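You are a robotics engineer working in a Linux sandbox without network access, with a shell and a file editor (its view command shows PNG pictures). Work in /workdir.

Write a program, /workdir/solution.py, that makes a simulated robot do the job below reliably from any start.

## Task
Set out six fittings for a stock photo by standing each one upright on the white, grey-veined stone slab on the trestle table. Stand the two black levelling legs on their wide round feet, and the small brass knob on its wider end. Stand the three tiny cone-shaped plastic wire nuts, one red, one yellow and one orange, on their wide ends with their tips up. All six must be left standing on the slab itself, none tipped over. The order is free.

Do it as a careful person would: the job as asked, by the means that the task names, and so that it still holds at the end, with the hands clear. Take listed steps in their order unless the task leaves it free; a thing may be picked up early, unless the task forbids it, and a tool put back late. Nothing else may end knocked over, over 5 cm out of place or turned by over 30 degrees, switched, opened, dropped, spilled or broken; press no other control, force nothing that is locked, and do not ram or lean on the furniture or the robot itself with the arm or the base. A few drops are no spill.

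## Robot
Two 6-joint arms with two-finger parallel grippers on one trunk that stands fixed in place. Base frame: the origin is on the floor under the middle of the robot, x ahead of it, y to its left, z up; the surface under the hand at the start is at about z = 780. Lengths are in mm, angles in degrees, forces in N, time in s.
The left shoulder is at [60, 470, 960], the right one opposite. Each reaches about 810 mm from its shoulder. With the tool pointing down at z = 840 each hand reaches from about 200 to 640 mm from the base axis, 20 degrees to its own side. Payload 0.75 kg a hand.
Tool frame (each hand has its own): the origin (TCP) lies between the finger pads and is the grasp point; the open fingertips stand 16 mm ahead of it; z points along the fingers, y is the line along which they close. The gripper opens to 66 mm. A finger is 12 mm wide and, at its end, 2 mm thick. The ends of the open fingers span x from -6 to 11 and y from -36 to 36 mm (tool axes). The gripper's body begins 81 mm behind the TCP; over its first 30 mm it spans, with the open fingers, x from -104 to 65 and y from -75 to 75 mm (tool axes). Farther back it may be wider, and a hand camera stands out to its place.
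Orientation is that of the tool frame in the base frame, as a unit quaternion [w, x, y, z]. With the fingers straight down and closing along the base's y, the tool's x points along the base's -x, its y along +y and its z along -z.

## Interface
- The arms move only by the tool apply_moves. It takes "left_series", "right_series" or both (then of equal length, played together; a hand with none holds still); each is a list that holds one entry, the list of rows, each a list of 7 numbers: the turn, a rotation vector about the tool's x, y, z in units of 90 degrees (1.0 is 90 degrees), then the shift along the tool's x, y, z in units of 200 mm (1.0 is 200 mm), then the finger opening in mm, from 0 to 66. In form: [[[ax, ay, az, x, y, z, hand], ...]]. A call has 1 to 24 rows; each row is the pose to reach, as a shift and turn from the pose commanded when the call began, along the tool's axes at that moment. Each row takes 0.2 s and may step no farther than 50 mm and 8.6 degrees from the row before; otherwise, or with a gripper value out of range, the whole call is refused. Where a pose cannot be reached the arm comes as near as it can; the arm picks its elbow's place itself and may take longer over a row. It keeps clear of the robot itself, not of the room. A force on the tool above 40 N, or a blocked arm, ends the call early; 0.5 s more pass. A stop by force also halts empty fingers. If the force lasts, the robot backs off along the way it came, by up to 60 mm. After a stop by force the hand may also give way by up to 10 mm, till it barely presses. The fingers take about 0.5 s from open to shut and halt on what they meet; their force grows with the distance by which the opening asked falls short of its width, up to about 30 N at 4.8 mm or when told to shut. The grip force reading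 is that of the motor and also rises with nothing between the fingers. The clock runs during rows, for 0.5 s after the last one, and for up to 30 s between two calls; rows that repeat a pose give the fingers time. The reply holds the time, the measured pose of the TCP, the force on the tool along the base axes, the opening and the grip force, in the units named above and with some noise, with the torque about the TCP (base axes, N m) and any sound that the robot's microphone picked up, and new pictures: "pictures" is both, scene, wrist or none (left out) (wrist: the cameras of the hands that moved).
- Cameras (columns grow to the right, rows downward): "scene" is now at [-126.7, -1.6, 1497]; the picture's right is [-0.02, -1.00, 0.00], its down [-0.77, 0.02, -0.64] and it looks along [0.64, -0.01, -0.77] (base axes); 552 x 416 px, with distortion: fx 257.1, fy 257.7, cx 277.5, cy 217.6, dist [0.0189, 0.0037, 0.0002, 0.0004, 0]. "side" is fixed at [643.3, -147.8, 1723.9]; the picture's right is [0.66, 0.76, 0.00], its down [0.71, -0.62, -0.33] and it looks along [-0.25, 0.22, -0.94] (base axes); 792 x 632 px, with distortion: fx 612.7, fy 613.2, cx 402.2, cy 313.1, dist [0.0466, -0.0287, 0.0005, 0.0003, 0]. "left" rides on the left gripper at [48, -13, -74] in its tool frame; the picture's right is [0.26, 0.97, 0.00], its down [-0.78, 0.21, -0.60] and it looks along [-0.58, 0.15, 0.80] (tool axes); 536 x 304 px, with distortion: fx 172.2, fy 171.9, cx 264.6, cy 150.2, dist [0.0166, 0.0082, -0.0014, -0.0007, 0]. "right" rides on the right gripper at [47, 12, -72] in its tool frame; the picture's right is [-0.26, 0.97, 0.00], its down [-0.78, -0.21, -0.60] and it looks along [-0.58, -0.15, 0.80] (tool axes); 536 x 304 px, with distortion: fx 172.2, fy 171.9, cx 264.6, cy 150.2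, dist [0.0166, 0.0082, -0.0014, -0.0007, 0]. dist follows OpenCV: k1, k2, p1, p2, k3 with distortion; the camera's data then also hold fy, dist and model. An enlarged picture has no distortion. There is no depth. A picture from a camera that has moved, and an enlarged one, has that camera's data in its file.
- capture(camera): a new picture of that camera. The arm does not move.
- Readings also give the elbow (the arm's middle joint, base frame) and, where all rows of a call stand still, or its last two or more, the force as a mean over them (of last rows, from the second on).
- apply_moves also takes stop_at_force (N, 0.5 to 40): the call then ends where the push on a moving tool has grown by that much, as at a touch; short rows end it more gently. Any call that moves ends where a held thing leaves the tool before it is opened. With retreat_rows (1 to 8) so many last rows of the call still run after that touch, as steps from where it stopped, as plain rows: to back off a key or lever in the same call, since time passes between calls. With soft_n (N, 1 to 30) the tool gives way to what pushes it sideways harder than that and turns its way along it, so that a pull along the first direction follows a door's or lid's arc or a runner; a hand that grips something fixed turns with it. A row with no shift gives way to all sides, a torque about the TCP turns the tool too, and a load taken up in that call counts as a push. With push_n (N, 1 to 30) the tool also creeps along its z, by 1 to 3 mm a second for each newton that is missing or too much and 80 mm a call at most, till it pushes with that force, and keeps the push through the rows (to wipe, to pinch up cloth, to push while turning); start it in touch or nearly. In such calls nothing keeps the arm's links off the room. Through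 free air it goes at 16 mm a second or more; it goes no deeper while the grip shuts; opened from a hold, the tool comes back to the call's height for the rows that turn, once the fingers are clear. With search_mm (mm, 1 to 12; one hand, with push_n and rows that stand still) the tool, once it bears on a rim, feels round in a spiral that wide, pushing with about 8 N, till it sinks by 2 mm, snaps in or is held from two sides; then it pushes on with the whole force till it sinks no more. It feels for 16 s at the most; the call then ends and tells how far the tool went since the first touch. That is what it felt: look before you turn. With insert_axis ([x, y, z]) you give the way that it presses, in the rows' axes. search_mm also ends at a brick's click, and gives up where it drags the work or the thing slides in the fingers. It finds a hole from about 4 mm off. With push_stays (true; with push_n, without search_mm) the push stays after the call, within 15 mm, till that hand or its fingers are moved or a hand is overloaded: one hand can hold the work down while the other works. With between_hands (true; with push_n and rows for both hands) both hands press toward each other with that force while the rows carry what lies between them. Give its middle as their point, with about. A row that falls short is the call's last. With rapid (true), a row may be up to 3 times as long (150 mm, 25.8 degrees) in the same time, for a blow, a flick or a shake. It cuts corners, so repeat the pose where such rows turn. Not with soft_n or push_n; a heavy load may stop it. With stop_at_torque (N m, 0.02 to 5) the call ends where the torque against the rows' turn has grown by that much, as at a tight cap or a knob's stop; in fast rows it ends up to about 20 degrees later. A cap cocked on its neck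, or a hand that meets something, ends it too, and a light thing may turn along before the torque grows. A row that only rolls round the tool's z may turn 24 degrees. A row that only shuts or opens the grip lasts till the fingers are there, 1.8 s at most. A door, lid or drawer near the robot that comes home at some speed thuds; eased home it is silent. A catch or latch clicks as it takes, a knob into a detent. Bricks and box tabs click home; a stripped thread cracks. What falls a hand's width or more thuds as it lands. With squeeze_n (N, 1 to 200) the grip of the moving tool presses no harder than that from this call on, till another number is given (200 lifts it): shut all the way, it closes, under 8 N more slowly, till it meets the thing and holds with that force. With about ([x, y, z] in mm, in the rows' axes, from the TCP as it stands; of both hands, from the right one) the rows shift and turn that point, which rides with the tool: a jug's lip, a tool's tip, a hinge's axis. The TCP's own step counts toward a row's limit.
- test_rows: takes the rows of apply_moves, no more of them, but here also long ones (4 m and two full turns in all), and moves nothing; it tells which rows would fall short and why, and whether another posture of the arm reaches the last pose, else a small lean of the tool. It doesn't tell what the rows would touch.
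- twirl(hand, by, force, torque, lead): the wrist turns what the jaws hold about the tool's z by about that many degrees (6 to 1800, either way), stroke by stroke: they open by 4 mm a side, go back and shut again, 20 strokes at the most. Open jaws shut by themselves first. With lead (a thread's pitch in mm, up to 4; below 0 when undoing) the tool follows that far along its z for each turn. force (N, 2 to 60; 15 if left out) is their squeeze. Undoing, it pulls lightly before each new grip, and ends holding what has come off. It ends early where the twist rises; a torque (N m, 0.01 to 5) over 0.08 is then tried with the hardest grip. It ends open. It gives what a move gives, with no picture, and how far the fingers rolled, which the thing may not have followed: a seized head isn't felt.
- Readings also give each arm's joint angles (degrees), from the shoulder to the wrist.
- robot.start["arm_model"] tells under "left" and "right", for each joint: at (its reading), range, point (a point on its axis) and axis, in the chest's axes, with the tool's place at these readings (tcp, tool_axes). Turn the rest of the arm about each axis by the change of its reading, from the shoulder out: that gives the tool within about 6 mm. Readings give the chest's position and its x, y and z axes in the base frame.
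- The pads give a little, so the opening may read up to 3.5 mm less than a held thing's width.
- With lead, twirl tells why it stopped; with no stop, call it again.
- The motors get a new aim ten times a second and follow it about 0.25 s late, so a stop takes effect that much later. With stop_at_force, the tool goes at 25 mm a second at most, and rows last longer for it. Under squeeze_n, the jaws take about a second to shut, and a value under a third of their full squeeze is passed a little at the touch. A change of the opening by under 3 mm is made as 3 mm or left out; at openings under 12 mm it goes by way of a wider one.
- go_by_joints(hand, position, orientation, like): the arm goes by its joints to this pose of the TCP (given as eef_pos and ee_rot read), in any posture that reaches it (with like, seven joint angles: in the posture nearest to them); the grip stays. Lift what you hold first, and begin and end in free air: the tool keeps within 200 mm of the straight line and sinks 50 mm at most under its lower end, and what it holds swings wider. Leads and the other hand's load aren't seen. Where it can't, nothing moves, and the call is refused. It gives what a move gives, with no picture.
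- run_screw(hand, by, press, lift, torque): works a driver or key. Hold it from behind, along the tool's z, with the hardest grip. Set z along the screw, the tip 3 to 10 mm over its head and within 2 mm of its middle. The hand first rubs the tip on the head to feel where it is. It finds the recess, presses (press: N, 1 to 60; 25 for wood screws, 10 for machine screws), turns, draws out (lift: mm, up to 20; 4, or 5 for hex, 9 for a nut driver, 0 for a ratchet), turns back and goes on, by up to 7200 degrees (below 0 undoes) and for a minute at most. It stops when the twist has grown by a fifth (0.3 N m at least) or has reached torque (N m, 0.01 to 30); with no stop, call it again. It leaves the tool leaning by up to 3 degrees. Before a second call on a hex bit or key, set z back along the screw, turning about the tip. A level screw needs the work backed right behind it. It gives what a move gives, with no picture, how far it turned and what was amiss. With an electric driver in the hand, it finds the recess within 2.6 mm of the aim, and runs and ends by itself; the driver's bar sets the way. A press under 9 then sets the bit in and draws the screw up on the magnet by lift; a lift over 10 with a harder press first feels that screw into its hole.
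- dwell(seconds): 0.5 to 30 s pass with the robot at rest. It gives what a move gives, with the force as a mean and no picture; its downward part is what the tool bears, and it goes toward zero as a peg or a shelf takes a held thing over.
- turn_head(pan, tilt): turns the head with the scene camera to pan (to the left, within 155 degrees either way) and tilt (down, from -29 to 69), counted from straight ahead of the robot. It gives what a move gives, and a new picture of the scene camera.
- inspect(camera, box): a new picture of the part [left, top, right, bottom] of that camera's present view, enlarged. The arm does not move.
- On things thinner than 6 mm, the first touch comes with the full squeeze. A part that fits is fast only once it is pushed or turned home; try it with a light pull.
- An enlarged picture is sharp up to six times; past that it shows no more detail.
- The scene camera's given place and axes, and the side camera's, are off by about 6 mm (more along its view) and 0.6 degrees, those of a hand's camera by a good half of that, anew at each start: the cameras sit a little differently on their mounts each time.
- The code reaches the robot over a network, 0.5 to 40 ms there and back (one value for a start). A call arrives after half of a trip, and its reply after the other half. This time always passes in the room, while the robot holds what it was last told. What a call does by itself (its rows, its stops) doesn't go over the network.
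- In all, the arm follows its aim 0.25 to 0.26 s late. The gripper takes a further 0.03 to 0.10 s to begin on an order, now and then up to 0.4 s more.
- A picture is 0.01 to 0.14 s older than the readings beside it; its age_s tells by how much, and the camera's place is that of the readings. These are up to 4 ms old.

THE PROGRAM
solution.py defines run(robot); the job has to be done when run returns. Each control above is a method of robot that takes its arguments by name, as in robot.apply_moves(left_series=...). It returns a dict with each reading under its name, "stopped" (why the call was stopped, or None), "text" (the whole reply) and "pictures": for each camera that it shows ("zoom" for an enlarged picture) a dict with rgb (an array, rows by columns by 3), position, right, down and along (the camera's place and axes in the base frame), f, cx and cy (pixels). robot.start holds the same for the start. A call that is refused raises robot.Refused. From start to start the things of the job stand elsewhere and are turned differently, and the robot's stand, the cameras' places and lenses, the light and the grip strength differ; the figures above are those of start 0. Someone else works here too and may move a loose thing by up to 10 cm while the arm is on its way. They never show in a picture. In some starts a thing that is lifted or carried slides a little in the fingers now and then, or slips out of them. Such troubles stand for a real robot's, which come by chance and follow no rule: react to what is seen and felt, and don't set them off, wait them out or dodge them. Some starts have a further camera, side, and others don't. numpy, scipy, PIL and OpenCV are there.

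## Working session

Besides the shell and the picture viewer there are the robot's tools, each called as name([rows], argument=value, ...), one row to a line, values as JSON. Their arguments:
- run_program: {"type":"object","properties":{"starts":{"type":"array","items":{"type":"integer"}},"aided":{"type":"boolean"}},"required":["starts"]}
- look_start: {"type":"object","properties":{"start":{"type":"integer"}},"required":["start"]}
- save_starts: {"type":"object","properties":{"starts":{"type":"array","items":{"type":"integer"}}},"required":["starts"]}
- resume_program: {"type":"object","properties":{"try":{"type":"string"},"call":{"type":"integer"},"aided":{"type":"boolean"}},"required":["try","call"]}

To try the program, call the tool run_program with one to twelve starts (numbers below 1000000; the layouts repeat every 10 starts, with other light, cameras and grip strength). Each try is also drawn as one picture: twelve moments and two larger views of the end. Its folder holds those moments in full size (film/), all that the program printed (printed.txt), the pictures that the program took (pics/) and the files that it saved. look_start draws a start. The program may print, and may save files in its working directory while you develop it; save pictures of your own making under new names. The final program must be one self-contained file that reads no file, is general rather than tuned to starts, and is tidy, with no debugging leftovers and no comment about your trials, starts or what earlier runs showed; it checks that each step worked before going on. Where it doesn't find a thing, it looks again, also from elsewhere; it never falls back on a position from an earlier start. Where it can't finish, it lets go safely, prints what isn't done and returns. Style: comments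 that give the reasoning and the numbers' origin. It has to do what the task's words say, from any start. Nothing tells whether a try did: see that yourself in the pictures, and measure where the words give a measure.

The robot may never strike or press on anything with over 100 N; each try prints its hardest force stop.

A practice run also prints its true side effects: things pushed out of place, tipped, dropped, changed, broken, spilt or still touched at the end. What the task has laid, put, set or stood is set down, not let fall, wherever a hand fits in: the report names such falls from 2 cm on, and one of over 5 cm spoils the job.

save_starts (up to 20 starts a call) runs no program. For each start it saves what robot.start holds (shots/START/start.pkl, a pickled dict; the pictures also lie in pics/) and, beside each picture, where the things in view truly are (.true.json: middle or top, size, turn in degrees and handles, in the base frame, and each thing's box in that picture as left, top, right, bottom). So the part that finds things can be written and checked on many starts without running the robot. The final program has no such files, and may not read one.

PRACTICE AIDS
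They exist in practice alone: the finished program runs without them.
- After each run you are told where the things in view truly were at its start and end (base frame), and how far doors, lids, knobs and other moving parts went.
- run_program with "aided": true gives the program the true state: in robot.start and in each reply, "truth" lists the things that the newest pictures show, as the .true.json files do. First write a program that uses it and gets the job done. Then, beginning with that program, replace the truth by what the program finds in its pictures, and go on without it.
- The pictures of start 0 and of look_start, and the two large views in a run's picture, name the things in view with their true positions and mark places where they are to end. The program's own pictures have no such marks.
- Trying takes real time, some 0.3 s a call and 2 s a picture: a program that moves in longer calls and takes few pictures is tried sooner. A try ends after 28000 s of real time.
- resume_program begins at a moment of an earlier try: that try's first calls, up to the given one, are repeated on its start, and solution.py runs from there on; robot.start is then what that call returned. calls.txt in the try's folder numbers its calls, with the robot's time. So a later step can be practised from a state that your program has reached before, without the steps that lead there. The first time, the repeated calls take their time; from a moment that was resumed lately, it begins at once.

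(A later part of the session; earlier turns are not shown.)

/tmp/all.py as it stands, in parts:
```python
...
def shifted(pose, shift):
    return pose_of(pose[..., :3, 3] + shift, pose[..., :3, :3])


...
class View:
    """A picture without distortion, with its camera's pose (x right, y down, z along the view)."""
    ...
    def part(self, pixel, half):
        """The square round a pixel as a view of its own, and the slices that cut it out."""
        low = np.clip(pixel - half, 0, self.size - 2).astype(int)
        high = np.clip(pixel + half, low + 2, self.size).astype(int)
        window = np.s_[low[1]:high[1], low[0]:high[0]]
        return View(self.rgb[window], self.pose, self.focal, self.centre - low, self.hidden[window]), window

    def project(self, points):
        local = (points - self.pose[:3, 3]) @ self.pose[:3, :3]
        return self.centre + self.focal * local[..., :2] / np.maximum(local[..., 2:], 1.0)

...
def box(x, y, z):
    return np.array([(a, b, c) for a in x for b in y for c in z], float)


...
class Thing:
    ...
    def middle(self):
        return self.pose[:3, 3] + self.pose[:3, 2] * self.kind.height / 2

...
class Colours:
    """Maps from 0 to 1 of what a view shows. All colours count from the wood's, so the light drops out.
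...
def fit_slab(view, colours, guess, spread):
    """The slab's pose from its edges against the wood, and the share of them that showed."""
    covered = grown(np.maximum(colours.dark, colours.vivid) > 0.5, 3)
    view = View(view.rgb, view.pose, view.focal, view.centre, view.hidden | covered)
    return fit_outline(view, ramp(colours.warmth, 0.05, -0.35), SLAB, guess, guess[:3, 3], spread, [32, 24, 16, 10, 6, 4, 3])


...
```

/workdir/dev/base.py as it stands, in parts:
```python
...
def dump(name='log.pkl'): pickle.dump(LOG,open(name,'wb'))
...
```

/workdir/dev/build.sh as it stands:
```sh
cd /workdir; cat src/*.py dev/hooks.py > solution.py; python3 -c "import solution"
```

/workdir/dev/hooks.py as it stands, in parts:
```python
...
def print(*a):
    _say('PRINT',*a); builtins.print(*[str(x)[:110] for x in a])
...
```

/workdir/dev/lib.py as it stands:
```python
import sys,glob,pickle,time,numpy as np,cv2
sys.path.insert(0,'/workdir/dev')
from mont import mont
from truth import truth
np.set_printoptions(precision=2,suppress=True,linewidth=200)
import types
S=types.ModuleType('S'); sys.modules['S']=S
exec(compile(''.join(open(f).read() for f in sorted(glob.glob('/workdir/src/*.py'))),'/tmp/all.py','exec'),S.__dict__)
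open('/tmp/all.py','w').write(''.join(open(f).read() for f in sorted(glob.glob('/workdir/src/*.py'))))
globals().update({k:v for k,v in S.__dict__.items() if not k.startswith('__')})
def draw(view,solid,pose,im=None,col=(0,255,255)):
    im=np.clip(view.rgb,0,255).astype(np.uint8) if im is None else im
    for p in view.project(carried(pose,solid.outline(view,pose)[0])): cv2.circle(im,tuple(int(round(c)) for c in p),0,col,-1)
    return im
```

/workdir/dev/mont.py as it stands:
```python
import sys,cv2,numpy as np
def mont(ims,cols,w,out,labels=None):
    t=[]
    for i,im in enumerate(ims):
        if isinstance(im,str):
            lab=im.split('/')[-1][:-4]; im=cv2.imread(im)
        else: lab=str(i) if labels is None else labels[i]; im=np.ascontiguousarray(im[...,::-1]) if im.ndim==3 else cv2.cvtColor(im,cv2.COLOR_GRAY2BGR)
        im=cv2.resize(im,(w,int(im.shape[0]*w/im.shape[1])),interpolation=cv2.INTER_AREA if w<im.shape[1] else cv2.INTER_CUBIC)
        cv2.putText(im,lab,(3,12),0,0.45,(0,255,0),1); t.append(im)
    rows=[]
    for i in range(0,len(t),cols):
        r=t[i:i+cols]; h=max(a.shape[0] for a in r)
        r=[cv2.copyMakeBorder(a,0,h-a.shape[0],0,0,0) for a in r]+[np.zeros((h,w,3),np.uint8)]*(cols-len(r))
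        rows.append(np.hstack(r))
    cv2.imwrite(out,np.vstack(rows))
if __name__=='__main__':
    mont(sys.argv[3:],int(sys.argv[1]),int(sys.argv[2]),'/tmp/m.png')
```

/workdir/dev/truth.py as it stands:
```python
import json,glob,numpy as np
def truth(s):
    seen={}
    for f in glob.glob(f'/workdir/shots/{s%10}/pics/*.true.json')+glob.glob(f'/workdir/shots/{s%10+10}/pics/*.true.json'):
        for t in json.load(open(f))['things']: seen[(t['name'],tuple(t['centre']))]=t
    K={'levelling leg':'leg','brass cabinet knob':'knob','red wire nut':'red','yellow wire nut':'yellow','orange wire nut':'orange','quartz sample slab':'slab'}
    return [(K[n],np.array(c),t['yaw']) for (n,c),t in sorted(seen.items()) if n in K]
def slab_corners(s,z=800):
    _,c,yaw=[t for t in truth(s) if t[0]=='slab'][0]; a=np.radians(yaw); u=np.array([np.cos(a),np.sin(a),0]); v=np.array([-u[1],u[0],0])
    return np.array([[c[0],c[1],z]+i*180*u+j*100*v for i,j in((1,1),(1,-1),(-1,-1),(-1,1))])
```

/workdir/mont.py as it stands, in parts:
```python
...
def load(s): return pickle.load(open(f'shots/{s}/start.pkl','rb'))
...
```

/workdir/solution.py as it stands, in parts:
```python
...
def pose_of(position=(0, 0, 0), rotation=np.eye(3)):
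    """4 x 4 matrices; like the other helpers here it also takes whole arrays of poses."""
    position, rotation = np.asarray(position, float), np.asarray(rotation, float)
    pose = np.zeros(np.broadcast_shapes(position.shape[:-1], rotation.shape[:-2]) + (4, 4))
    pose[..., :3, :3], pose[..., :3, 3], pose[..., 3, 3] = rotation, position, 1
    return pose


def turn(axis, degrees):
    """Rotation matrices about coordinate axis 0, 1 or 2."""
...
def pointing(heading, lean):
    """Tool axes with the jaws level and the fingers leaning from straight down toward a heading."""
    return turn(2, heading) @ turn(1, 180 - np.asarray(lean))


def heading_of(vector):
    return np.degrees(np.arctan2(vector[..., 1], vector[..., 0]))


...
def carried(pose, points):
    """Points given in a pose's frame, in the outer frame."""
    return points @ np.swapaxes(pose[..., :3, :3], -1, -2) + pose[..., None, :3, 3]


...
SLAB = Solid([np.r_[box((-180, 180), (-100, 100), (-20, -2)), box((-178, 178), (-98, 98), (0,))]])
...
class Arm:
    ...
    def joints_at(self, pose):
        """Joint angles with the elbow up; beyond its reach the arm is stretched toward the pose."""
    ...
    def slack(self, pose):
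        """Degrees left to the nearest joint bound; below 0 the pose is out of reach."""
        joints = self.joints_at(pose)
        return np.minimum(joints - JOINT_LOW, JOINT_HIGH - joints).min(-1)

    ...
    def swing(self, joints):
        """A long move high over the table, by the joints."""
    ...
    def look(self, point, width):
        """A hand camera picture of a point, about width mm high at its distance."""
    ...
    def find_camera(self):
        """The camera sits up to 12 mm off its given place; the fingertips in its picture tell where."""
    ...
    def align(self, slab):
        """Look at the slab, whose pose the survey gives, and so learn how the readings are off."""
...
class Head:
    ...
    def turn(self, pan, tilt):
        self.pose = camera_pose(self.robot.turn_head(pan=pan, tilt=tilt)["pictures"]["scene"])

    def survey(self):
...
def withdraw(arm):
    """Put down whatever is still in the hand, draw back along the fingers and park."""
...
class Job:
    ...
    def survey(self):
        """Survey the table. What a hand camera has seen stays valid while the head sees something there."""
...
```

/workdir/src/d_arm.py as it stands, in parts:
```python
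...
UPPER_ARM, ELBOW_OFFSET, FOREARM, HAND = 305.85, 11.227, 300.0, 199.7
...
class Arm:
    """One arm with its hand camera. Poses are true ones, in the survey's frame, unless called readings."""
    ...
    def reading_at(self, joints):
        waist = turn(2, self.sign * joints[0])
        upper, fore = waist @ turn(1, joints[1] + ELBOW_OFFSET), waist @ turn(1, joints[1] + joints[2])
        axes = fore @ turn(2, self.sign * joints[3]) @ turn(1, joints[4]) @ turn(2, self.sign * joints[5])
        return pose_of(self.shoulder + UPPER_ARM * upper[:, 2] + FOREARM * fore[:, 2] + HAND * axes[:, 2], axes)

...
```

```bash
cd /workdir && cat > dev/collect3.py <<'EOF'


import pickle
def run(robot):
    job=Job(robot); rng=np.random.default_rng(5); out=[]
    for arm in job.arms: arm.find_camera()
    job.head.turn(0,48); job.survey(); slab=job.scene.slab
    for arm in job.arms:
        arm.align(slab); n=0
        for _ in range(20000):
            pos=np.array([rng.uniform(250,620),rng.uniform(-400,500),rng.uniform(950,1060)])
            pose=pose_of(pos,pointing(heading_of(pos-arm.shoulder)+rng.uniform(-80,80),rng.uniform(8,45)))
            if arm.slack(pose)<3: continue
            cam=pose@arm.camera_in_tool; loc=carried(np.linalg.inv(cam),carried(slab,SLAB.points)); px=arm.camera.centre+arm.camera.focal*loc[:,:2]/loc[:,2:]
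            if (loc[:,2]<50).any() or px[:,0].min()<25 or px[:,0].max()>510 or px[:,1].min()<22 or px[:,1].max()>215: continue
            arm.swing(arm.joints_at(pose)); v=arm.look(slab[:3,3],2000)
            out.append(dict(side=arm.side,reading=arm.reading,pose=arm.pose,q=arm.reply[arm.side+'_joint angles'],view=(v.rgb.astype(np.uint8),v.pose,v.focal,v.centre,v.hidden),wood=arm.wood,slab=slab,mount=arm.camera.mount)); n+=1
            if n>=24: break
        withdraw(arm)
    pickle.dump(out,open('data.pkl','wb'))
EOF
cat src/*.py dev/collect3.py > solution.py; python3 -c "import solution"
```

```text
(no output)
```

run_program(starts=[9,6,3], aided=true)

```text
start 9: the program ran to its end; ended at 98 s after 117 calls; force stops 0; side effects: none; picture: runs/010_start9/film.png
truly, at the start (base frame, mm): levelling leg middle [410.0, 333.0, 825.0], turned 145.0 degrees; quartz sample slab middle [573.0, 150.0, 790.0], turned 90.0 degrees; levelling leg middle [336.0, 485.0, 825.0], turned 174.0 degrees; brass cabinet knob middle [404.0, -115.0, 794.0], turned 179.0 degrees; red wire nut middle [325.0, 176.0, 792.0], turned -108.0 degrees; yellow wire nut middle [438.0, -20.0, 792.0], turned 74.0 degrees; orange wire nut middle [356.0, -90.0, 792.0], turned -83.0 degrees; spare strip of brads middle [633.0, 450.0, 782.0], turned -180.0 degrees; safety nose middle [519.0, 586.0, 810.0], slid to -0.0 (shut 0.0, open 6.0); magazine slide middle [390.0, 619.0, 816.0], slid to 0.0 (shut 0.0, open 125.0); strip of brads middle [419.0, 620.0, 810.0], turned 90.0 degrees; nailer magazine middle [410.0, 619.0, 795.0], slid to -0.0 (shut 0.0, open 0.0); magazine catch middle [324.0, 631.0, 816.0], turned to -0.0 degrees (shut 0.0, open 90.0); nailer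 trigger middle [466.0, 710.0, 809.0], slid to -0.0 (shut 0.0, open 6.0)
truly, at the end (base frame, mm): levelling leg middle [410.0, 333.0, 825.0], turned 145.0 degrees; quartz sample slab middle [573.0, 150.0, 790.0], turned 90.0 degrees; levelling leg middle [336.0, 485.0, 825.0], turned 174.0 degrees; brass cabinet knob middle [404.0, -115.0, 794.0], turned 179.0 degrees; red wire nut middle [325.0, 176.0, 792.0], turned -108.0 degrees; yellow wire nut middle [438.0, -20.0, 792.0], turned 74.0 degrees; orange wire nut middle [356.0, -90.0, 792.0], turned -83.0 degrees; magazine slide middle [390.0, 619.0, 816.0], slid to 0.0 (shut 0.0, open 125.0); strip of brads middle [419.0, 620.0, 810.0], turned 90.0 degrees; safety nose middle [519.0, 586.0, 810.0], slid to -0.0 (shut 0.0, open 6.0); magazine catch middle [324.0, 631.0, 816.0], turned to -0.0 degrees (shut 0.0, open 90.0); nailer magazine middle [410.0, 619.0, 795.0], slid to -0.0 (shut 0.0, open 0.0); air hose coupler middle [348.0, 750.0, 854.0], turned -90.0 degrees; air coupler lock sleeve middle [348.0, 750.0, 853.0], turned to 0.0 degrees (shut 0.0, open 60.0); nailer trigger middle [466.0, 710.0, 809.0], slid to -0.0 (shut 0.0, open 6.0); brad nailer middle [439.0, 688.0, 808.0], turned -90.0 degrees
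truly, parts that move: safety nose slides from 0 (shut) to 6 (open) mm: -0 at the start, -0 to -0 on the way, -0 at the end; magazine slide slides from 0 (shut) to 125 (open) mm: 0 at the start, 0 to 0 on the way, 0 at the end; nailer magazine slides from 0 (shut) to 0 (open) mm: -0 at the start, -0 to -0 on the way, -0 at the end; magazine catch turns from 0 (shut) to 90 (open) degrees: -0 at the start, -0 to -0 on the way, -0 at the end; nailer trigger slides from 0 (shut) to 6 (open) mm: -0 at the start, -0 to -0 on the way, -0 at the end; air coupler lock sleeve turns from 0 (shut) to 60 (open) degrees: 0 at the start, 0 to 0 on the way, 0 at the end; orbit sander switch turns from -25 (shut) to 25 (open) degrees: -25 at the start, -25 to -25 on the way, -25 at the end

start 6: the program ran to its end; ended at 99 s after 117 calls; force stops 0; side effects: none; picture: runs/010_start6/film.png
truly, at the start (base frame, mm): levelling leg middle [438.0, 57.0, 825.0], turned -155.0 degrees; quartz sample slab middle [640.0, 64.0, 790.0], turned 90.0 degrees; levelling leg middle [421.0, 347.0, 825.0], turned 160.0 degrees; brass cabinet knob middle [645.0, -202.0, 794.0], turned -70.0 degrees; red wire nut middle [470.0, -62.0, 792.0], turned -30.0 degrees; yellow wire nut middle [393.0, -181.0, 792.0], turned -48.0 degrees; orange wire nut middle [504.0, -12.0, 792.0], turned 12.0 degrees
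truly, at the end (base frame, mm): levelling leg middle [438.0, 57.0, 825.0], turned -155.0 degrees; quartz sample slab middle [640.0, 64.0, 790.0], turned 90.0 degrees; levelling leg middle [421.0, 347.0, 825.0], turned 160.0 degrees; brass cabinet knob middle [645.0, -202.0, 794.0], turned -70.0 degrees; red wire nut middle [470.0, -62.0, 792.0], turned -30.0 degrees; yellow wire nut middle [393.0, -181.0, 792.0], turned -48.0 degrees; orange wire nut middle [504.0, -12.0, 792.0], turned 12.0 degrees; magazine slide middle [390.0, 619.0, 816.0], slid to 0.0 (shut 0.0, open 125.0); strip of brads middle [419.0, 620.0, 810.0], turned 90.0 degrees; safety nose middle [519.0, 586.0, 810.0], slid to -0.0 (shut 0.0, open 6.0); magazine catch middle [324.0, 631.0, 816.0], turned to -0.0 degrees (shut 0.0, open 90.0); nailer magazine middle [410.0, 619.0, 795.0], slid to -0.0 (shut 0.0, open 0.0); air hose coupler middle [348.0, 750.0, 854.0], turned -90.0 degrees; air coupler lock sleeve middle [348.0, 750.0, 853.0], turned to 0.0 degrees (shut 0.0, open 60.0); nailer trigger middle [466.0, 710.0, 809.0], slid to -0.0 (shut 0.0, open 6.0); brad nailer middle [439.0, 688.0, 808.0], turned -90.0 degrees
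truly, parts that move: magazine slide slides from 0 (shut) to 125 (open) mm: 0 at the start, 0 to 0 on the way, 0 at the end; safety nose slides from 0 (shut) to 6 (open) mm: -0 at the start, -0 to -0 on the way, -0 at the end; magazine catch turns from 0 (shut) to 90 (open) degrees: -0 at the start, -0 to -0 on the way, -0 at the end; nailer magazine slides from 0 (shut) to 0 (open) mm: -0 at the start, -0 to -0 on the way, -0 at the end; air coupler lock sleeve turns from 0 (shut) to 60 (open) degrees: 0 at the start, 0 to 0 on the way, 0 at the end; nailer trigger slides from 0 (shut) to 6 (open) mm: -0 at the start, -0 to -0 on the way, -0 at the end; orbit sander battery latch turns from 0 (shut) to 22 (open) degrees: 0 at the start, 0 to 0 on the way, 0 at the end; orbit sander switch turns from -25 (shut) to 25 (open) degrees: -25 at the start, -25 to -25 on the way, -25 at the end

start 3: the program ran to its end; ended at 98 s after 117 calls; force stops 0; side effects: none; picture: runs/010_start3/film.png
truly, at the start (base frame, mm): levelling leg middle [434.0, 77.0, 825.0], turned 59.0 degrees; quartz sample slab middle [663.0, 97.0, 790.0], turned 92.0 degrees; levelling leg middle [419.0, 275.0, 825.0], turned 160.0 degrees; brass cabinet knob middle [563.0, -219.0, 794.0], turned 3.0 degrees; red wire nut middle [325.0, 38.0, 792.0], turned -16.0 degrees; yellow wire nut middle [438.0, -120.0, 792.0], turned 13.0 degrees; orange wire nut middle [324.0, -103.0, 792.0], turned -116.0 degrees; safety nose middle [519.0, 536.0, 810.0], slid to -0.0 (shut 0.0, open 6.0); spare strip of brads middle [700.0, 350.0, 782.0], turned -180.0 degrees; magazine slide middle [390.0, 569.0, 816.0], slid to 0.0 (shut 0.0, open 125.0); strip of brads middle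 [419.0, 570.0, 810.0], turned 90.0 degrees; nailer magazine middle [409.0, 569.0, 795.0], slid to -0.0 (shut 0.0, open 0.0); magazine catch middle [324.0, 581.0, 816.0], turned to -0.0 degrees (shut 0.0, open 90.0)
truly, at the end (base frame, mm): levelling leg middle [434.0, 77.0, 825.0], turned 59.0 degrees; quartz sample slab middle [663.0, 97.0, 790.0], turned 92.0 degrees; levelling leg middle [419.0, 275.0, 825.0], turned 160.0 degrees; brass cabinet knob middle [563.0, -219.0, 794.0], turned 3.0 degrees; red wire nut middle [325.0, 38.0, 792.0], turned -16.0 degrees; yellow wire nut middle [438.0, -120.0, 792.0], turned 13.0 degrees; orange wire nut middle [324.0, -103.0, 792.0], turned -116.0 degrees; magazine slide middle [390.0, 569.0, 816.0], slid to 0.0 (shut 0.0, open 125.0); strip of brads middle [419.0, 570.0, 810.0], turned 90.0 degrees; magazine catch middle [324.0, 581.0, 816.0], turned to -0.0 degrees (shut 0.0, open 90.0); air hose coupler middle [348.0, 700.0, 854.0], turned -90.0 degrees; air coupler lock sleeve middle [348.0, 700.0, 853.0], turned to 0.0 degrees (shut 0.0, open 60.0); safety nose middle [519.0, 536.0, 810.0], slid to -0.0 (shut 0.0, open 6.0); nailer magazine middle [409.0, 569.0, 795.0], slid to -0.0 (shut 0.0, open 0.0); nailer trigger middle [466.0, 660.0, 809.0], slid to -0.0 (shut 0.0, open 6.0); brad nailer middle [439.0, 638.0, 808.0], turned -90.0 degrees
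truly, parts that move: safety nose slides from 0 (shut) to 6 (open) mm: -0 at the start, -0 to -0 on the way, -0 at the end; magazine slide slides from 0 (shut) to 125 (open) mm: 0 at the start, 0 to 0 on the way, 0 at the end; nailer magazine slides from 0 (shut) to 0 (open) mm: -0 at the start, -0 to -0 on the way, -0 at the end; magazine catch turns from 0 (shut) to 90 (open) degrees: -0 at the start, -0 to -0 on the way, -0 at the end; air coupler lock sleeve turns from 0 (shut) to 60 (open) degrees: 0 at the start, 0 to 0 on the way, 0 at the end; nailer trigger slides from 0 (shut) to 6 (open) mm: -0 at the start, -0 to -0 on the way, -0 at the end; orbit sander switch turns from -25 (shut) to 25 (open) degrees: -25 at the start, -25 to -25 on the way, -25 at the end; orbit sander battery latch turns from 0 (shut) to 22 (open) degrees: 0 at the start, 0 to 0 on the way, 0 at the end
```

```bash
cd /workdir && sh dev/build.sh && cat > dev/t_err.py <<'EOF'
from lib import *
def rv(R): return np.degrees(Rotation.from_matrix(R).as_rotvec())
OUT={}
for s in (9,6,3):
    D=pickle.load(open(f'/workdir/runs/010_start{s}/data.pkl','rb'))
    _,c,yaw=[t for t in truth(s) if t[0]=='slab'][0]; T=pose_of(np.r_[c[:2],800],turn(2,yaw%180))
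    for d in D:
        v=View(*d['view']); C=Colours(v,d['wood']); q,sh=fit_slab(v,C,d['slab'],[20,20,20,4,4,4]); q,sh=fit_slab(v,C,q,[40,40,40,8,8,8])
        Ts=T.copy(); Ts[:3,:3]=d['slab'][:3,:3]
        true=Ts@np.linalg.inv(q)@d['pose']
        OUT.setdefault((s,d['side']),[]).append((np.array(d['q']),d['reading'],true,sh))
pickle.dump(OUT,open('/tmp/err.pkl','wb'))
for k in [(9,'left'),(6,'right')]:
    print(k)
    for q,r,t,sh in sorted(OUT[k],key=lambda o:o[0][6]): print(np.delete(q,2).round(),(t-r)[:3,3].round(1),rv(t[:3,:3]@r[:3,:3].T).round(1),rv(r[:3,:3].T@t[:3,:3]).round(1),'%.2f'%sh)
EOF
cd dev && python3 t_err.py
```

```text
(9, 'left')
[  -4.  -11.  132.   42.   63. -111.] [13.9 18.3  4.7] [-3.5  1.1  5.3] [-2.1 -3.2 -5.3] 0.96
[ -8.   5.  89.   9.  83. -88.] [ 6.8 11.2 -8.1] [-4.8 -1.7  4.4] [-1.5 -4.8 -4.5] 1.00
[  3.  19.  67.  11.  92. -88.] [ 1.   5.8 -5.6] [-4.5 -1.4  3.9] [-2.3 -4.4 -3.6] 0.99
[  2. -29. 140.  39.  52. -82.] [13.5 14.1  8.1] [-4.9  1.6  4.8] [-0.1 -3.2 -6.2] 0.97
[-16. -43. 146.  24.  64. -77.] [16.6 17.4  4.9] [-4.6 -0.5  4.1] [ 0.3 -3.6 -5. ] 0.88
[ -6. -25. 129.  28.  61. -75.] [12.  14.6  2.5] [-5.1 -0.1  4.3] [ 0.1 -4.  -5.3] 0.98
[  2. -20. 114.   9.  79. -74.] [7.9 6.8 2.5] [-4.7 -0.3  4.2] [ 0.1 -4.3 -4.6] 1.00
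[ 12.   5. 103.   3.  64. -55.] [4.9 7.1 1.8] [-4.6 -0.1  4.7] [ 1.2 -3.8 -5.2] 1.00
[ 22.   7.  82.   0.  85. -46.] [-0.3 -0.4 -1.4] [-4.8  0.   3.9] [ 1.5 -4.1 -4.4] 0.99
[ 40. -11. 123.   2.  59. -40.] [ 1.  -1.3 -3.9] [-4.6  1.2  5.3] [ 1.4 -3.9 -5.7] 0.88
[ 33.  -8. 113.   3.  62. -34.] [ 0.2 -0.6 -0.6] [-4.9  1.2  4.8] [ 2.  -3.5 -5.6] 0.99
[ 37. -13. 114.   3.  58. -21.] [ 0.3 -0.2  1.6] [-5.1  2.2  4.4] [ 2.7 -2.7 -6. ] 0.99
[ 27. -17. 127.  -3.  60. -18.] [ 2.8  1.2 -1.8] [-5.2  0.6  4.9] [ 3.3 -2.8 -5.7] 1.00
[ 14.  -7. 115.  -4.  60. -13.] [3.6 6.5 1.7] [-5.4  0.1  4.5] [ 3.9 -1.9 -5.6] 0.99
[ 24.   2. 100.  -5.  68.  -7.] [ 3.4 -1.2  5.8] [-5.1  1.6  4.7] [ 4.3 -0.9 -5.6] 1.00
[ 17. -22. 127.  -6.  61.  -5.] [ 6.3  7.4 10. ] [-5.3  1.4  3.8] [ 4.4 -0.4 -5. ] 1.00
[ 34. -21. 126.  -8.  48.   3.] [-1.3 -3.3  9.1] [-5.4  2.6  4.7] [ 3.1 -0.3 -6.9] 1.00
[ 52. -10. 125.  -7.  47.   4.] [1.2 4.1 1. ] [-5.2  3.3  4.9] [ 3.9 -1.5 -6.7] 0.89
[ 39.  -7. 100.  -9.  79.  15.] [ 0.6 -5.1 14.7] [-4.9  3.5  4.1] [ 5.   1.6 -5. ] 0.99
[ 38. -28. 127. -12.  67.  21.] [-1.2 -0.4 -1.1] [-5.5  1.6  3.6] [ 4.4  0.1 -5.1] 0.97
[ 58. -22. 123. -20.  72.  54.] [-4.8  2.5 -4.8] [-5.5  2.9  3.7] [ 4.4  2.5 -5.2] 1.00
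[ 61.  40.  50. -24.  80.  55.] [-5.9  3.4 -1.2] [-5.5  3.2  3. ] [ 4.1  2.9 -5. ] 0.99
[ 59. -13. 122. -34.  57.  61.] [-4.4  5.1 -4.4] [-6.   3.3  3.5] [ 3.7  2.5 -6.3] 0.97
[ 77.   5. 113. -37.  70. 101.] [-12.3   9.7  -2. ] [-5.3  3.9  3.5] [ 2.   5.  -5.1] 0.92
(6, 'right')
[  7. -19. 122.  40.  76. -99.] [14.1  2.6 15.7] [ 6.3  0.4 -0.5] [ 0.7 -6.3  0.6] 0.99
[ 19.   9.  96.  30.  73. -96.] [ 9.6  0.9 11.6] [ 6.1  1.9 -1. ] [ 0.4 -6.3  1.2] 0.97
[  5.  19.  86.  31.  63. -85.] [10.9  2.8  8.6] [ 5.7  0.4 -0.8] [-0.8 -5.4  2. ] 0.99
[ 22.  -1.  96.   6.  81. -83.] [5.8 5.6 6.8] [5.5 3.4 0. ] [-1.8 -6.2  0.5] 1.00
[ 23.  23.  76.  10.  77. -83.] [4.1 3.8 3.7] [ 5.9  2.7 -0.5] [-1.  -6.3  1. ] 0.98
[ -4.  30.  56.  36.  80. -79.] [5.8 4.1 3.5] [ 5.9 -0.8  1. ] [-1.2 -6.   0.3] 0.99
[ 28.  41.  41.  13.  84. -58.] [ 4.7 -3.1  3. ] [5.5 3.4 1.1] [-3.8 -5.3  0.6] 0.99
[ 22.   2.  90.  10.  69. -45.] [6.3 2.7 1.4] [5.3 2.8 0.8] [-4.7 -3.7  1.3] 1.00
[ 62.   5.  89.  -0.  77. -25.] [  2.6  -0.5 -10.3] [ 2.8  4.8 -0.4] [-4.8 -2.5  1.2] 1.00
[ 54.  14.  75.  -0.  67. -12.] [ 4.7 -6.6  0.8] [3.7 4.9 0.2] [-5.6 -1.3  2.3] 1.00
[38. 20. 83. -2. 49. -8.] [ 3.1 -5.7 -0.1] [ 4.1  3.5 -1.3] [-4.2 -0.3  3.7] 1.00
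[ 45.  -0. 108.  -5.  56.  -2.] [ 7.  -2.  -4.1] [ 4.3  4.5 -1.1] [-5.6 -0.2  2.8] 1.00
[ 44.  -5. 113. -22.  42.  28.] [ 6.4 -6.6 -2.8] [ 3.3  4.5 -2.1] [-2.9  2.7  4.4] 1.00
[ 62.  16.  82. -22.  53.  30.] [  4.8 -10.3  -3.3] [ 2.1  5.5 -0.9] [-3.8  3.1  3.5] 1.00
[ 47. -18. 126. -26.  36.  32.] [ 7.8 -7.8 -4.4] [ 2.9  4.5 -1.9] [-2.5  2.6  4.4] 1.00
[ 63.  14.  95. -26.  41.  35.] [  8.6 -10.   -2.2] [ 1.8  5.  -2.4] [-2.6  2.8  4.5] 1.00
[ 46.   4.  99. -14.  66.  39.] [ 1.5 -1.6 -1.2] [ 3.6  5.2 -1.2] [-4.   4.5  2.1] 1.00
[ 60. -17. 115. -17.  72.  45.] [ 6.8 -1.4 -6.8] [ 2.9  5.9 -0.6] [-4.2  4.8  1.7] 1.00
[ 58. -27. 145. -39.  33.  52.] [  4.8 -14.4   3.6] [ 2.4  5.2 -2.8] [-2.1  3.4  4.9] 1.00
[ 75.  25.  65. -33.  69.  53.] [  7.6 -14.4  -6.1] [ 0.8  6.3 -0.3] [-2.9  5.2  2. ] 1.00
[ 76.  18.  82. -38.  56.  57.] [ 10.8 -17.3  -6.3] [ 0.9  6.3 -1.6] [-2.3  5.   3.6] 1.00
[ 70.  -1.  99. -28.  74.  69.] [  7.2 -12.2  -8.7] [ 1.8  6.3 -0.4] [-2.1  6.1  1.1] 1.00
[ 80.  29.  57. -31.  93.  79.] [  6.8 -12.8  -2.6] [0.3 7.2 0.3] [-0.4  7.2 -0.7] 1.00
[ 69.  13.  86. -13.  82.  80.] [ 4.9 -4.5 -5.2] [ 1.9  6.1 -1. ] [-0.6  6.4  0.8] 0.98
```

```bash
cd /workdir && cat > dev/t_err2.py <<'EOF'
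from lib import *
def rv(R): return np.degrees(Rotation.from_matrix(R).as_rotvec())
OUT=pickle.load(open('/tmp/err.pkl','rb'))
class R: start=pickle.load(open('/workdir/shots/0/start.pkl','rb'))
arms={h:Arm(R,h) for h in ('left','right')}
def frames(a,j):
    waist=turn(2,a.sign*j[0]); up=waist@turn(1,j[1]+ELBOW_OFFSET); fo=waist@turn(1,j[1]+j[2]); ro=fo@turn(2,a.sign*j[3]); pi=ro@turn(1,j[4]); ax=pi@turn(2,a.sign*j[5])
    el=a.shoulder+UPPER_ARM*up[:,2]; wr=el+FOREARM*fo[:,2]
    return dict(base=(np.eye(3),a.shoulder),waist=(waist,a.shoulder),up=(up,a.shoulder),fore=(fo,el),roll=(ro,wr),pitch=(pi,wr),tool=(ax,wr)),wr+HAND*ax[:,2]
def cols(a,j,spec):
    F,tcp=frames(a,j); C=[]
    for s in spec:
        if s=='joints':
            for f,k in(('base',2),('waist',1),('fore',1),('fore',2),('roll',1),('tool',2)):
                w=F[f][0][:,k]; C.append(np.r_[np.cross(np.radians(w),tcp-F[f][1]),w])
        else:
            kind,f=s.split(':')
            for k in range(3):
                w=F[f][0][:,k]
                C.append(np.r_[w,0,0,0] if kind=='s' else np.r_[0,0,0,w] if kind=='t' else np.r_[np.cross(np.radians(w),tcp-F[f][1]),w])
    return np.array(C).T
W=np.array([1,1,1,5,5,5.])
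if __name__=='__main__':
  for spec in (['s:base','t:base'],['s:waist','t:waist'],['s:base','s:waist','t:waist'],['s:base','t:fore','s:fore'],['joints'],['joints','s:base'],['joints','s:base','t:tool'],['joints','s:base','t:waist'],['joints','s:base','t:fore'],['joints','s:base','t:base'],['joints','s:base','r:base'],['joints','s:base','r:base','s:tool','t:tool']):
    res=[]
    for (s,side),rows in OUT.items():
        a=arms[side]; A=[];b=[]
        for q,r,t,sh in rows:
            if sh<0.95: continue
            A.append(cols(a,a.joints_at(r),spec)*W[:,None]); b.append(np.r_[(t-r)[:3,3],rv(t[:3,:3]@r[:3,:3].T)]*W)
        A=np.concatenate(A); b=np.concatenate(b); x=np.linalg.lstsq(A,b,rcond=1e-6)[0]; e=(b-A@x).reshape(-1,6)/W
        res.append('%.1f/%.2f'%(np.sqrt((e[:,:3]**2).sum(1).mean()),np.sqrt((e[:,3:]**2).sum(1).mean())))
        if spec==['joints','s:base']: print('     ',s,side,x.round(1))
    print(spec,' '.join(res))
EOF
cd dev && python3 t_err2.py
```

```text
['s:base', 't:base'] 10.0/1.66 14.4/1.75 14.6/1.66 9.5/2.91 7.1/1.73 5.2/1.35
['s:waist', 't:waist'] 10.3/1.52 13.3/1.81 13.9/0.89 11.1/1.19 6.8/1.33 7.2/1.07
['s:base', 's:waist', 't:waist'] 7.4/1.52 12.2/1.81 8.5/0.89 7.7/1.19 6.2/1.33 5.0/1.07
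['s:base', 't:fore', 's:fore'] 7.9/1.60 12.9/1.82 9.0/0.99 7.7/0.74 6.1/1.21 4.9/1.07
['joints'] 10.2/1.31 13.2/1.64 11.5/0.96 8.3/1.20 7.7/0.91 7.5/0.65
      9 left [ 0.2  1.6 -1.8 -4.3 -1.1 -3.5 -4.1 18.8 -0.3]
      9 right [  0.4   1.5  -2.8   1.2  -2.4   1.7 -13.   -6.7  -5.8]
      6 left [ -0.8   1.4  -2.7   2.9  -1.5   1.4 -13.6   7.2  -5. ]
      6 right [-0.9 -0.4  0.2  6.3  0.7 -1.3 15.  -8.3 -0.8]
      3 left [-1.1  1.1 -1.3  2.1  1.2 -2.2  7.   9.2 -1.4]
      3 right [-0.1 -0.6  1.  -0.5 -1.6  0.8  0.7 10.3 -0.9]
['joints', 's:base'] 7.3/0.89 11.7/1.59 8.7/0.79 6.3/0.62 6.4/0.63 5.7/0.59
['joints', 's:base', 't:tool'] 7.0/0.84 11.6/1.51 8.6/0.78 6.1/0.58 6.3/0.63 5.8/0.50
['joints', 's:base', 't:waist'] 6.4/0.80 11.6/1.56 7.4/0.75 5.3/0.55 6.0/0.60 5.0/0.59
['joints', 's:base', 't:fore'] 6.4/0.84 11.6/1.57 7.5/0.77 5.3/0.54 6.0/0.61 5.0/0.58
['joints', 's:base', 't:base'] 6.6/0.83 11.6/1.42 8.2/0.81 5.6/0.55 6.2/0.60 5.8/0.56
['joints', 's:base', 'r:base'] 6.6/0.80 11.1/1.41 8.1/0.72 5.6/0.49 6.2/0.58 5.5/0.44
['joints', 's:base', 'r:base', 's:tool', 't:tool'] 6.3/0.64 10.9/1.41 7.5/0.65 5.2/0.49 5.9/0.56 5.2/0.46
```

```bash
cd /workdir && cat > dev/t_err3.py <<'EOF'
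from lib import *
N={'levelling leg':'levelling leg','brass knob':'brass cabinet knob'}
for s in (9,6,3,2,5):
    L=pickle.load(open(f'/workdir/runs/009_start{s}/log.pkl','rb'))
    slab=[e for e in L if e['k']=='mosaic'][0]['slab']; _,c,yaw=[t for t in truth(s) if t[0]=='slab'][0]; off=np.r_[c[:2]-slab[:2,3],0]
    print('start',s,'head off',off); q=None; last=None
    for e in L:
        if e['k']=='call': rep=e['rep']
        if e['k']!='look': continue
        for tag,name,pose,score in e['fits']:
            t=Thing(name,pose); T=[x for x in e['truth'] if x['name']==N.get(name,name)]
            if not T or score<0.6: continue
            err=min((np.array(x['centre'])-off-t.middle for x in T),key=np.linalg.norm); d=np.linalg.norm(t.middle-e['pose'][:3,3])
            key=(tag,name)
            if tag=='again' or (tag=='hold' and last!=key) or (tag=='hold' and abs(pose[2,3]-800)<5): print('  ',e['side'][0],tag,name[:6],'d %3.0f'%d,'q',np.delete(rep[e['side']+'_joint angles'],2).round().astype(int).tolist(),'err',err.round().astype(int).tolist()) if s in(9,6) else None
            last=key
EOF
cd dev && python3 t_err3.py
```

```text
start 9 head off [-2.59 10.29  0.  ]
   l again levell d 118 q [20, 4, 109, 1, 63, -57] err [3, 0, -1]
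   l hold levell d  29 q [21, 10, 112, 0, 54, -56] err [0, -3, -2]
   l hold levell d  29 q [25, 46, 55, -3, 73, -24] err [-2, -2, -2]
   l again levell d  99 q [24, 42, 49, -3, 83, -25] err [0, 0, -2]
   r again yellow d 178 q [54, 14, 99, -12, 41, 21] err [-3, 1, -1]
   r again yellow d 173 q [49, 15, 99, -1, 40, -1] err [2, -2, 0]
   r hold yellow d  13 q [50, 38, 82, -2, 32, 0] err [1, -3, 1]
   r hold yellow d  13 q [46, 54, 54, -1, 46, -1] err [2, -3, 0]
   r again yellow d 148 q [46, 30, 74, -1, 50, -2] err [3, -2, -1]
   l again brass  d 191 q [65, 24, 85, -17, 38, 20] err [-12, 2, -3]
   l again brass  d 183 q [60, 26, 82, -3, 38, -4] err [-8, 2, -1]
   l again red wi d 155 q [46, 6, 105, 0, 65, -47] err [-5, -1, 1]
   l hold red wi d  11 q [48, 19, 110, 0, 48, -45] err [-4, -7, -1]
   l hold red wi d  11 q [22, 34, 88, 0, 54, -50] err [-1, -2, -1]
   l again red wi d 131 q [20, 23, 82, 0, 71, -52] err [3, 0, -1]
   l again orange d 172 q [63, 30, 71, -4, 59, -3] err [-11, 1, 1]
   l again orange d 177 q [62, 24, 84, -3, 46, -3] err [-10, 2, 1]
   l hold orange d  12 q [63, 47, 64, -4, 42, -2] err [-2, -3, 4]
   l again brass  d 211 q [47, 21, 93, 36, 37, -62] err [2, 6, 0]
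   l again brass  d 191 q [60, 24, 86, -2, 36, -4] err [-8, 2, -1]
   l again levell d 119 q [-3, -26, 141, -2, 48, -17] err [10, 1, 1]
   l hold levell d  29 q [-1, -16, 144, -3, 34, -14] err [1, 1, -1]
   l hold levell d  34 q [35, 42, 62, 1, 64, -26] err [-2, -2, 1]
   l again levell d  99 q [35, 35, 61, 1, 71, -27] err [-2, -2, 0]
   l again brass  d 210 q [43, 27, 83, 39, 49, -73] err [2, 5, 1]
   l again brass  d 204 q [48, 22, 91, 35, 38, -60] err [1, 5, 0]
   l again brass  d 190 q [70, 27, 81, -28, 44, 40] err [-14, 1, -6]
start 6 head off [4.66 3.8  0.  ]
   l again levell d 124 q [20, -10, 128, -4, 42, 15] err [1, 4, -3]
   l hold levell d  29 q [18, 3, 125, -2, 32, 12] err [2, 2, -4]
   l hold levell d  29 q [26, 48, 53, 4, 58, 0] err [-1, 1, -4]
   l again levell d 101 q [26, 37, 60, 4, 62, 0] err [0, 2, -4]
   l again levell d 145 q [55, 10, 108, -27, 32, 50] err [-11, -13, 0]
   l hold levell d  28 q [50, 26, 95, -25, 28, 46] err [-8, -8, -1]
   l hold levell d  27 q [35, 48, 59, 5, 38, -1] err [-5, -2, -1]
   l again levell d 115 q [35, 31, 76, 6, 38, -2] err [-4, -2, -2]
   r again yellow d 177 q [20, 26, 79, 24, 85, -116] err [-1, 18, 6]
   r hold yellow d  12 q [29, 30, 97, 29, 61, -117] err [0, 11, 10]
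   r hold yellow d  12 q [40, 53, 56, -8, 40, 5] err [-2, -4, 0]
   r again yellow d 152 q [40, 29, 76, -8, 43, 4] err [-2, -3, 0]
   l again orange d 174 q [49, 25, 82, -5, 43, 18] err [-3, -9, -2]
   l again orange d 175 q [55, 30, 74, -19, 55, 50] err [-5, -12, -2]
   l hold orange d  12 q [50, 53, 51, -17, 52, 44] err [-4, -6, -1]
   l hold orange d  12 q [24, 35, 90, 6, 27, -4] err [-1, -2, -3]
   l again orange d 145 q [24, 12, 102, 6, 38, -3] err [0, 0, -5]
   r again brass  d 189 q [17, 18, 96, 26, 32, -49] err [9, -1, 8]
   l again red wi d 191 q [56, 20, 93, -11, 32, 24] err [-7, -14, 0]
   l again red wi d 178 q [49, 26, 81, 5, 43, -2] err [-3, -7, -1]
   l hold red wi d  11 q [50, 53, 53, 5, 45, -1] err [-6, -4, -2]
   l hold red wi d  12 q [33, 43, 75, 5, 34, -3] err [-3, -3, -2]
   l again red wi d 146 q [33, 21, 90, 5, 42, -2] err [0, -2, -4]
   r again brass  d 185 q [33, 17, 99, -31, 29, 39] err [1, -14, -3]
   r hold brass  d  23 q [30, 43, 73, -28, 27, 32] err [-5, -11, -1]
   r hold brass  d  20 q [43, 55, 52, -9, 35, 5] err [-1, -6, 0]
   r again brass  d 156 q [44, 29, 79, -9, 35, 6] err [0, -7, 0]
start 3 head off [10.61  7.53  0.  ]
start 2 head off [ -6.06 -10.66   0.  ]
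start 5 head off [-1.03  4.99  0.  ]
```

```bash
cd /workdir && cat > dev/t_err4.py <<'EOF'
from t_err2 import *
N={'brass knob':'brass cabinet knob'}
DATA={}
for s in range(10):
    L=pickle.load(open(f'/workdir/runs/009_start{s}/log.pkl','rb')); reps={}
    for e in L:
        if e['k']=='call': rep=e['rep']
        if e['k']!='look': continue
        a=arms[e['side']]; a.reply=rep; r=a.reading
        for tag,name,pose,score in e['fits']:
            t=Thing(name,pose); T=[x for x in e['truth'] if x['name']==N.get(name,name)]
            if not T or score<0.7: continue
            true=min((np.array(x['centre']) for x in T),key=lambda c:np.linalg.norm(c-t.middle))
            p=carried(r@np.linalg.inv(e['pose']),t.middle[None])[0]; cam=(r@np.linalg.inv(e['pose'])@e['view'][1])[:3,3]
            if np.linalg.norm(true-p)<45: DATA.setdefault((s,e['side']),[]).append((a.joints_at(r),r,p,cam,true))
pickle.dump(DATA,open('/tmp/err4.pkl','wb'))
EOF
cat > dev/t_err5.py <<'EOF'
from t_err2 import *
DATA=pickle.load(open('/tmp/err4.pkl','rb'))
def system(a,rows,spec):
    A=[];b=[]
    for j,r,p,cam,true in rows:
        C=cols(a,j,spec); J=C[:3]+np.cross(np.radians(C[3:]).T,p-r[:3,3]).T
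        u=(p-cam)/np.linalg.norm(p-cam); P=np.eye(3)-np.outer(u,u)*(1-min(1,30/np.linalg.norm(p-cam)))
        A.append(P@J); b.append(P@(true-p))
    return np.concatenate(A),np.concatenate(b)
if __name__=='__main__':
  for spec in (['s:base','t:base'],['joints'],['joints','s:base'],['s:base','s:waist','t:waist'],['s:base','s:fore','t:fore'],['joints','s:base','t:tool'],['joints','s:base','r:base']):
    res=[]
    for (s,side),rows in DATA.items():
        if len(rows)<20: continue
        A,b=system(arms[side],rows,spec); x=np.linalg.solve(A.T@A+0.05*np.eye(A.shape[1]),A.T@b); e=(b-A@x).reshape(-1,3)
        res.append('%.1f'%np.sqrt((e**2).sum(1).mean()))
        if spec in(['joints'],['joints','s:base']): print('     ',s,side,len(rows),x.round(1))
    print(spec,' '.join(res))
EOF
cd dev && python3 t_err4.py && python3 t_err5.py
```

```text
Traceback (most recent call last):
  File "/workdir/dev/t_err4.py", line 9, in <module>
    a=arms[e['side']]; a.reply=rep; r=a.reading
                               ^^^
NameError: name 'rep' is not defined. Did you mean: 'reps'?
```

```bash
cd /workdir/dev && sed -i "s/        if e\['k'\]!='look': continue/        if e['k']!='look' or not e['fits']: continue/" t_err4.py && python3 t_err4.py && python3 t_err5.py
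```

```text
['s:base', 't:base'] 1.1 2.7 3.3 1.8 3.3 1.3 3.7 4.9 1.2 1.9 4.8
      0 left 33 [ 0.5  0.1 -0.1 -0.7  0.5 -3.7]
      1 left 42 [ 1.   0.1 -0.6 -2.9  1.   1.8]
      2 left 38 [-1.1  0.3 -0.2  3.5 -0.   1.9]
      2 right 22 [ 0.2  0.7 -1.1 -1.   1.2  0.7]
      3 left 55 [-0.6  0.5 -0.6  2.3  0.7 -4.6]
      4 left 42 [ 0.3  0.2 -0.2 -1.1  0.1 -2.1]
      5 left 50 [ 0.   0.5 -0.9  1.1  1.8 -5. ]
      6 left 35 [-2.  -0.5  1.4  3.3 -3.6  5. ]
      7 left 34 [-0.6  0.2 -0.1  1.6 -0.1 -2. ]
      8 right 40 [-0.4  0.5 -0.5  0.1  0.9  1.3]
      9 left 37 [ 0.7 -0.5  0.5 -3.4 -1.3  9.9]
['joints'] 1.0 0.8 1.2 0.8 1.1 0.9 2.3 1.8 0.7 1.7 3.1
      0 left 33 [ 0.2 -0.1  0.3 -0.8  0.4 -1.5  3.9  1.   0.1]
      1 left 42 [ 1.   0.2 -0.7 -3.   1.   1.  -0.5  0.9 -0.5]
      2 left 38 [-0.9  0.3 -0.4  3.4  0.6  3.4 -0.2 -3.5 -1. ]
      2 right 22 [ 0.5  0.4 -0.6 -0.9  1.   1.7  3.1 -2.1 -0.2]
      3 left 55 [-0.8  0.1 -0.2  2.3  0.8 -1.4  3.  -0.8 -2. ]
      4 left 42 [ 0.5  0.  -0.6 -1.2  0.4 -0.7 -2.4 -0.4 -3.4]
      5 left 50 [-0.4 -0.2  0.2  1.3  1.7 -0.9  6.7 -1.6 -1.5]
      6 left 35 [ -1.1  -0.   -0.3   3.   -2.7   2.4 -10.7  -1.9  -2.8]
      7 left 34 [-0.5  0.  -0.2  1.5  0.2 -0.2  0.2 -0.8 -2. ]
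      8 right 40 [ 0.1 -0.1  0.3  0.2  0.9 -3.2  5.7 -1.3 -1.6]
      9 left 37 [ 1.1 -0.  -0.6 -3.7 -1.5 -3.  -7.7  4.1 -1.9]
['joints', 's:base'] 0.4 0.7 0.6 0.6 0.7 0.7 1.1 0.5 0.6 0.5 0.8
['s:base', 's:waist', 't:waist'] 0.5 2.2 2.6 1.7 3.0 1.3 2.3 2.0 1.0 0.9 2.2
['s:base', 's:fore', 't:fore'] 0.5 2.4 2.7 1.7 3.1 1.2 2.2 1.8 1.0 0.8 2.3
['joints', 's:base', 't:tool'] 0.4 0.6 0.5 0.5 0.7 0.5 1.1 0.5 0.5 0.5 0.7
['joints', 's:base', 'r:base'] 0.4 0.7 0.6 0.6 0.7 0.7 1.1 0.5 0.5 0.4 0.7
```

```bash
cd /workdir/dev && cat > t_err6.py <<'EOF'
from t_err5 import *
import os
if not os.path.exists('/tmp/err6.pkl'):
    V={}
    for s in (9,6,3):
        D=pickle.load(open(f'/workdir/runs/010_start{s}/data.pkl','rb'))
        _,c,yaw=[t for t in truth(s) if t[0]=='slab'][0]
        for d in D:
            v=View(*d['view']); C=Colours(v,d['wood']); q,sh=fit_slab(v,C,d['slab'],[20,20,20,4,4,4]); q,sh=fit_slab(v,C,q,[40,40,40,8,8,8])
            if sh<0.9: continue
            K=box((-180,180),(-100,100),(0,)); back=d['reading']@np.linalg.inv(d['pose']); a=arms[d['side']]
            V.setdefault((s,d['side']),[]).append([(a.joints_at(d['reading']),d['reading'],p,(back@v.pose)[:3,3],t+np.r_[c[:2]-d['slab'][:2,3],0]) for p,t in zip(carried(back@q,K),carried(d['slab'],K))])
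    pickle.dump(V,open('/tmp/err6.pkl','wb'))
V=pickle.load(open('/tmp/err6.pkl','rb'))
spec=['joints','s:base']; prior=np.array([1,0.6,0.8,3,2,3,10,10,4.])
rng=np.random.default_rng(0)
for key,views in V.items():
    a=arms[key[1]]; At,bt=system(a,DATA[key],spec); out=[]
    for k in (1,2,3,4,6,len(views)):
        es=[]
        for _ in range(30):
            sel=rng.choice(len(views),k,replace=False); A,b=system(a,[r for i in sel for r in views[i]],spec)
            x=np.linalg.solve(A.T@A/1.5**2+np.diag(prior**-2.),A.T@b/1.5**2); e=np.linalg.norm((bt-At@x).reshape(-1,3),axis=1); es.append((np.sqrt((e**2).mean()),e.max()))
        out.append('%d: %.1f/%.1f'%(k,*np.median(es,0)))
    print(key,len(DATA[key]),' '.join(out),'| resid %.1f'%np.sqrt((((b-A@x)**2).reshape(-1,3).sum(1)).mean()),x.round(1))
EOF
python3 t_err6.py
```

```text
(9, 'left') 37 1: 6.8/11.6 2: 8.2/12.6 3: 8.2/13.9 4: 7.3/12.5 6: 7.6/13.1 21: 6.9/11.8 | resid 3.3 [ 0.3  0.6 -0.7 -3.7 -1.9 -3.6 -5.5 12.5 -3.2]
(9, 'right') 9 1: 5.3/6.5 2: 6.1/6.9 3: 6.9/7.5 4: 5.9/6.6 6: 5.5/6.6 24: 5.0/5.8 | resid 5.8 [ -0.5   0.1  -0.3   1.1  -3.3   0.9 -14.3   4.    5.1]
(6, 'left') 35 1: 13.5/16.0 2: 7.8/9.5 3: 7.3/8.9 4: 6.1/8.1 6: 6.2/7.9 24: 6.0/7.0 | resid 4.1 [ -1.1   0.1  -0.3   3.   -2.9   1.5 -11.5   4.5  -1.2]
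(6, 'right') 19 1: 7.8/10.4 2: 7.2/10.0 3: 5.9/7.8 4: 4.2/5.9 6: 4.1/5.4 24: 3.1/4.1 | resid 3.3 [-1.5  0.1 -0.7  6.   1.  -1.5  3.3 -3.8 -0.9]
(3, 'left') 55 1: 12.0/17.6 2: 7.6/10.4 3: 6.2/8.6 4: 5.6/8.2 6: 6.2/8.9 24: 5.9/8.6 | resid 3.5 [-1.3  0.1  0.2  2.1  0.5 -2.1  8.6  8.9 -0.3]
(3, 'right') 10 1: 6.1/9.3 2: 5.1/7.0 3: 4.7/5.9 4: 3.9/5.3 6: 3.8/4.9 24: 3.6/4.6 | resid 3.1 [-0.5  0.4 -0.3 -0.7 -1.5  0.5 -9.8 10.1 -2.9]
```

```bash
cd /workdir/dev && cat > t_err7.py <<'EOF'
from t_err5 import *
spec=['joints','s:base']; prior=np.array([1,0.6,0.8,3,2,3,10,10,4.])
ims=[]
for s,side in((9,'left'),(3,'left')):
    a=arms[side]; A,b=system(a,DATA[s,side],spec); x=np.linalg.solve(A.T@A+np.diag(prior**-2.),A.T@b)
    D=[d for d in pickle.load(open(f'/workdir/runs/010_start{s}/data.pkl','rb')) if d['side']==side]
    _,c,yaw=[t for t in truth(s) if t[0]=='slab'][0]; T=pose_of(np.r_[c[:2],800],D[0]['slab'][:3,:3])
    print(s,heading_of(T[:3,0]),yaw)
    for d in D[:3]:
        v=View(*d['view']); j=a.joints_at(d['reading']); true=shifted(a.reading_at(j+x[:6]*[a.sign,1,1,a.sign,1,a.sign]-np.r_[0,0,0,0,0,0]),x[6:])
        v.pose=true@np.linalg.inv(d['pose'])@v.pose
        q,sh=fit_slab(v,Colours(v,d['wood']),T,[40,40,40,8,8,8])
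        K=box((-180,180),(-100,100),(0,)); print(v.focal,v.centre,v.project(carried(T,K)).round().tolist(),(v.project(carried(q,K))-v.project(carried(T,K))).round(1).tolist())
        p,_=v.part(v.project(T[:3,3]),100); big=View(cv2.resize(p.rgb,None,fx=4,fy=4,interpolation=cv2.INTER_CUBIC),p.pose,p.focal*4,p.centre*4+1.5)
        ims.append(draw(big,SLAB,q,draw(big,SLAB,T),(255,0,0))[:520])
mont(ims,3,600,'/tmp/m.png')
EOF
python3 t_err7.py
```

```text
9 89.51421028545356 90.0
176.2 [264.6 150.8] [[211.0, 211.0], [157.0, 180.0], [325.0, 186.0], [301.0, 132.0]] [[-2.1, 1.0], [-2.7, 0.1], [-1.3, 2.9], [-2.4, 1.8]]
176.2 [264.6 150.8] [[227.0, 167.0], [183.0, 149.0], [313.0, 152.0], [282.0, 119.0]] [[-1.7, 1.2], [-2.1, 0.3], [-2.8, 3.2], [-5.4, 2.2]]
176.2 [264.6 150.8] [[181.0, 162.0], [139.0, 105.0], [303.0, 157.0], [310.0, 92.0]] [[-0.4, 1.2], [2.0, -0.3], [-0.6, 2.4], [-0.6, 1.6]]
3 92.18718024515917 92.0
176.2 [264.6 150.8] [[200.0, 196.0], [132.0, 161.0], [305.0, 145.0], [238.0, 67.0]] [[-1.5, -0.4], [-1.4, -0.8], [-2.2, 0.6], [-3.1, 0.2]]
176.2 [264.6 150.8] [[339.0, 167.0], [287.0, 153.0], [483.0, 120.0], [390.0, 80.0]] [[-3.1, 1.1], [-2.3, 0.4], [-10.6, 5.5], [-8.9, 5.8]]
176.2 [264.6 150.8] [[255.0, 147.0], [206.0, 124.0], [363.0, 130.0], [320.0, 76.0]] [[-1.4, 0.7], [-1.2, 0.1], [-3.9, 2.9], [-5.8, 3.0]]
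```

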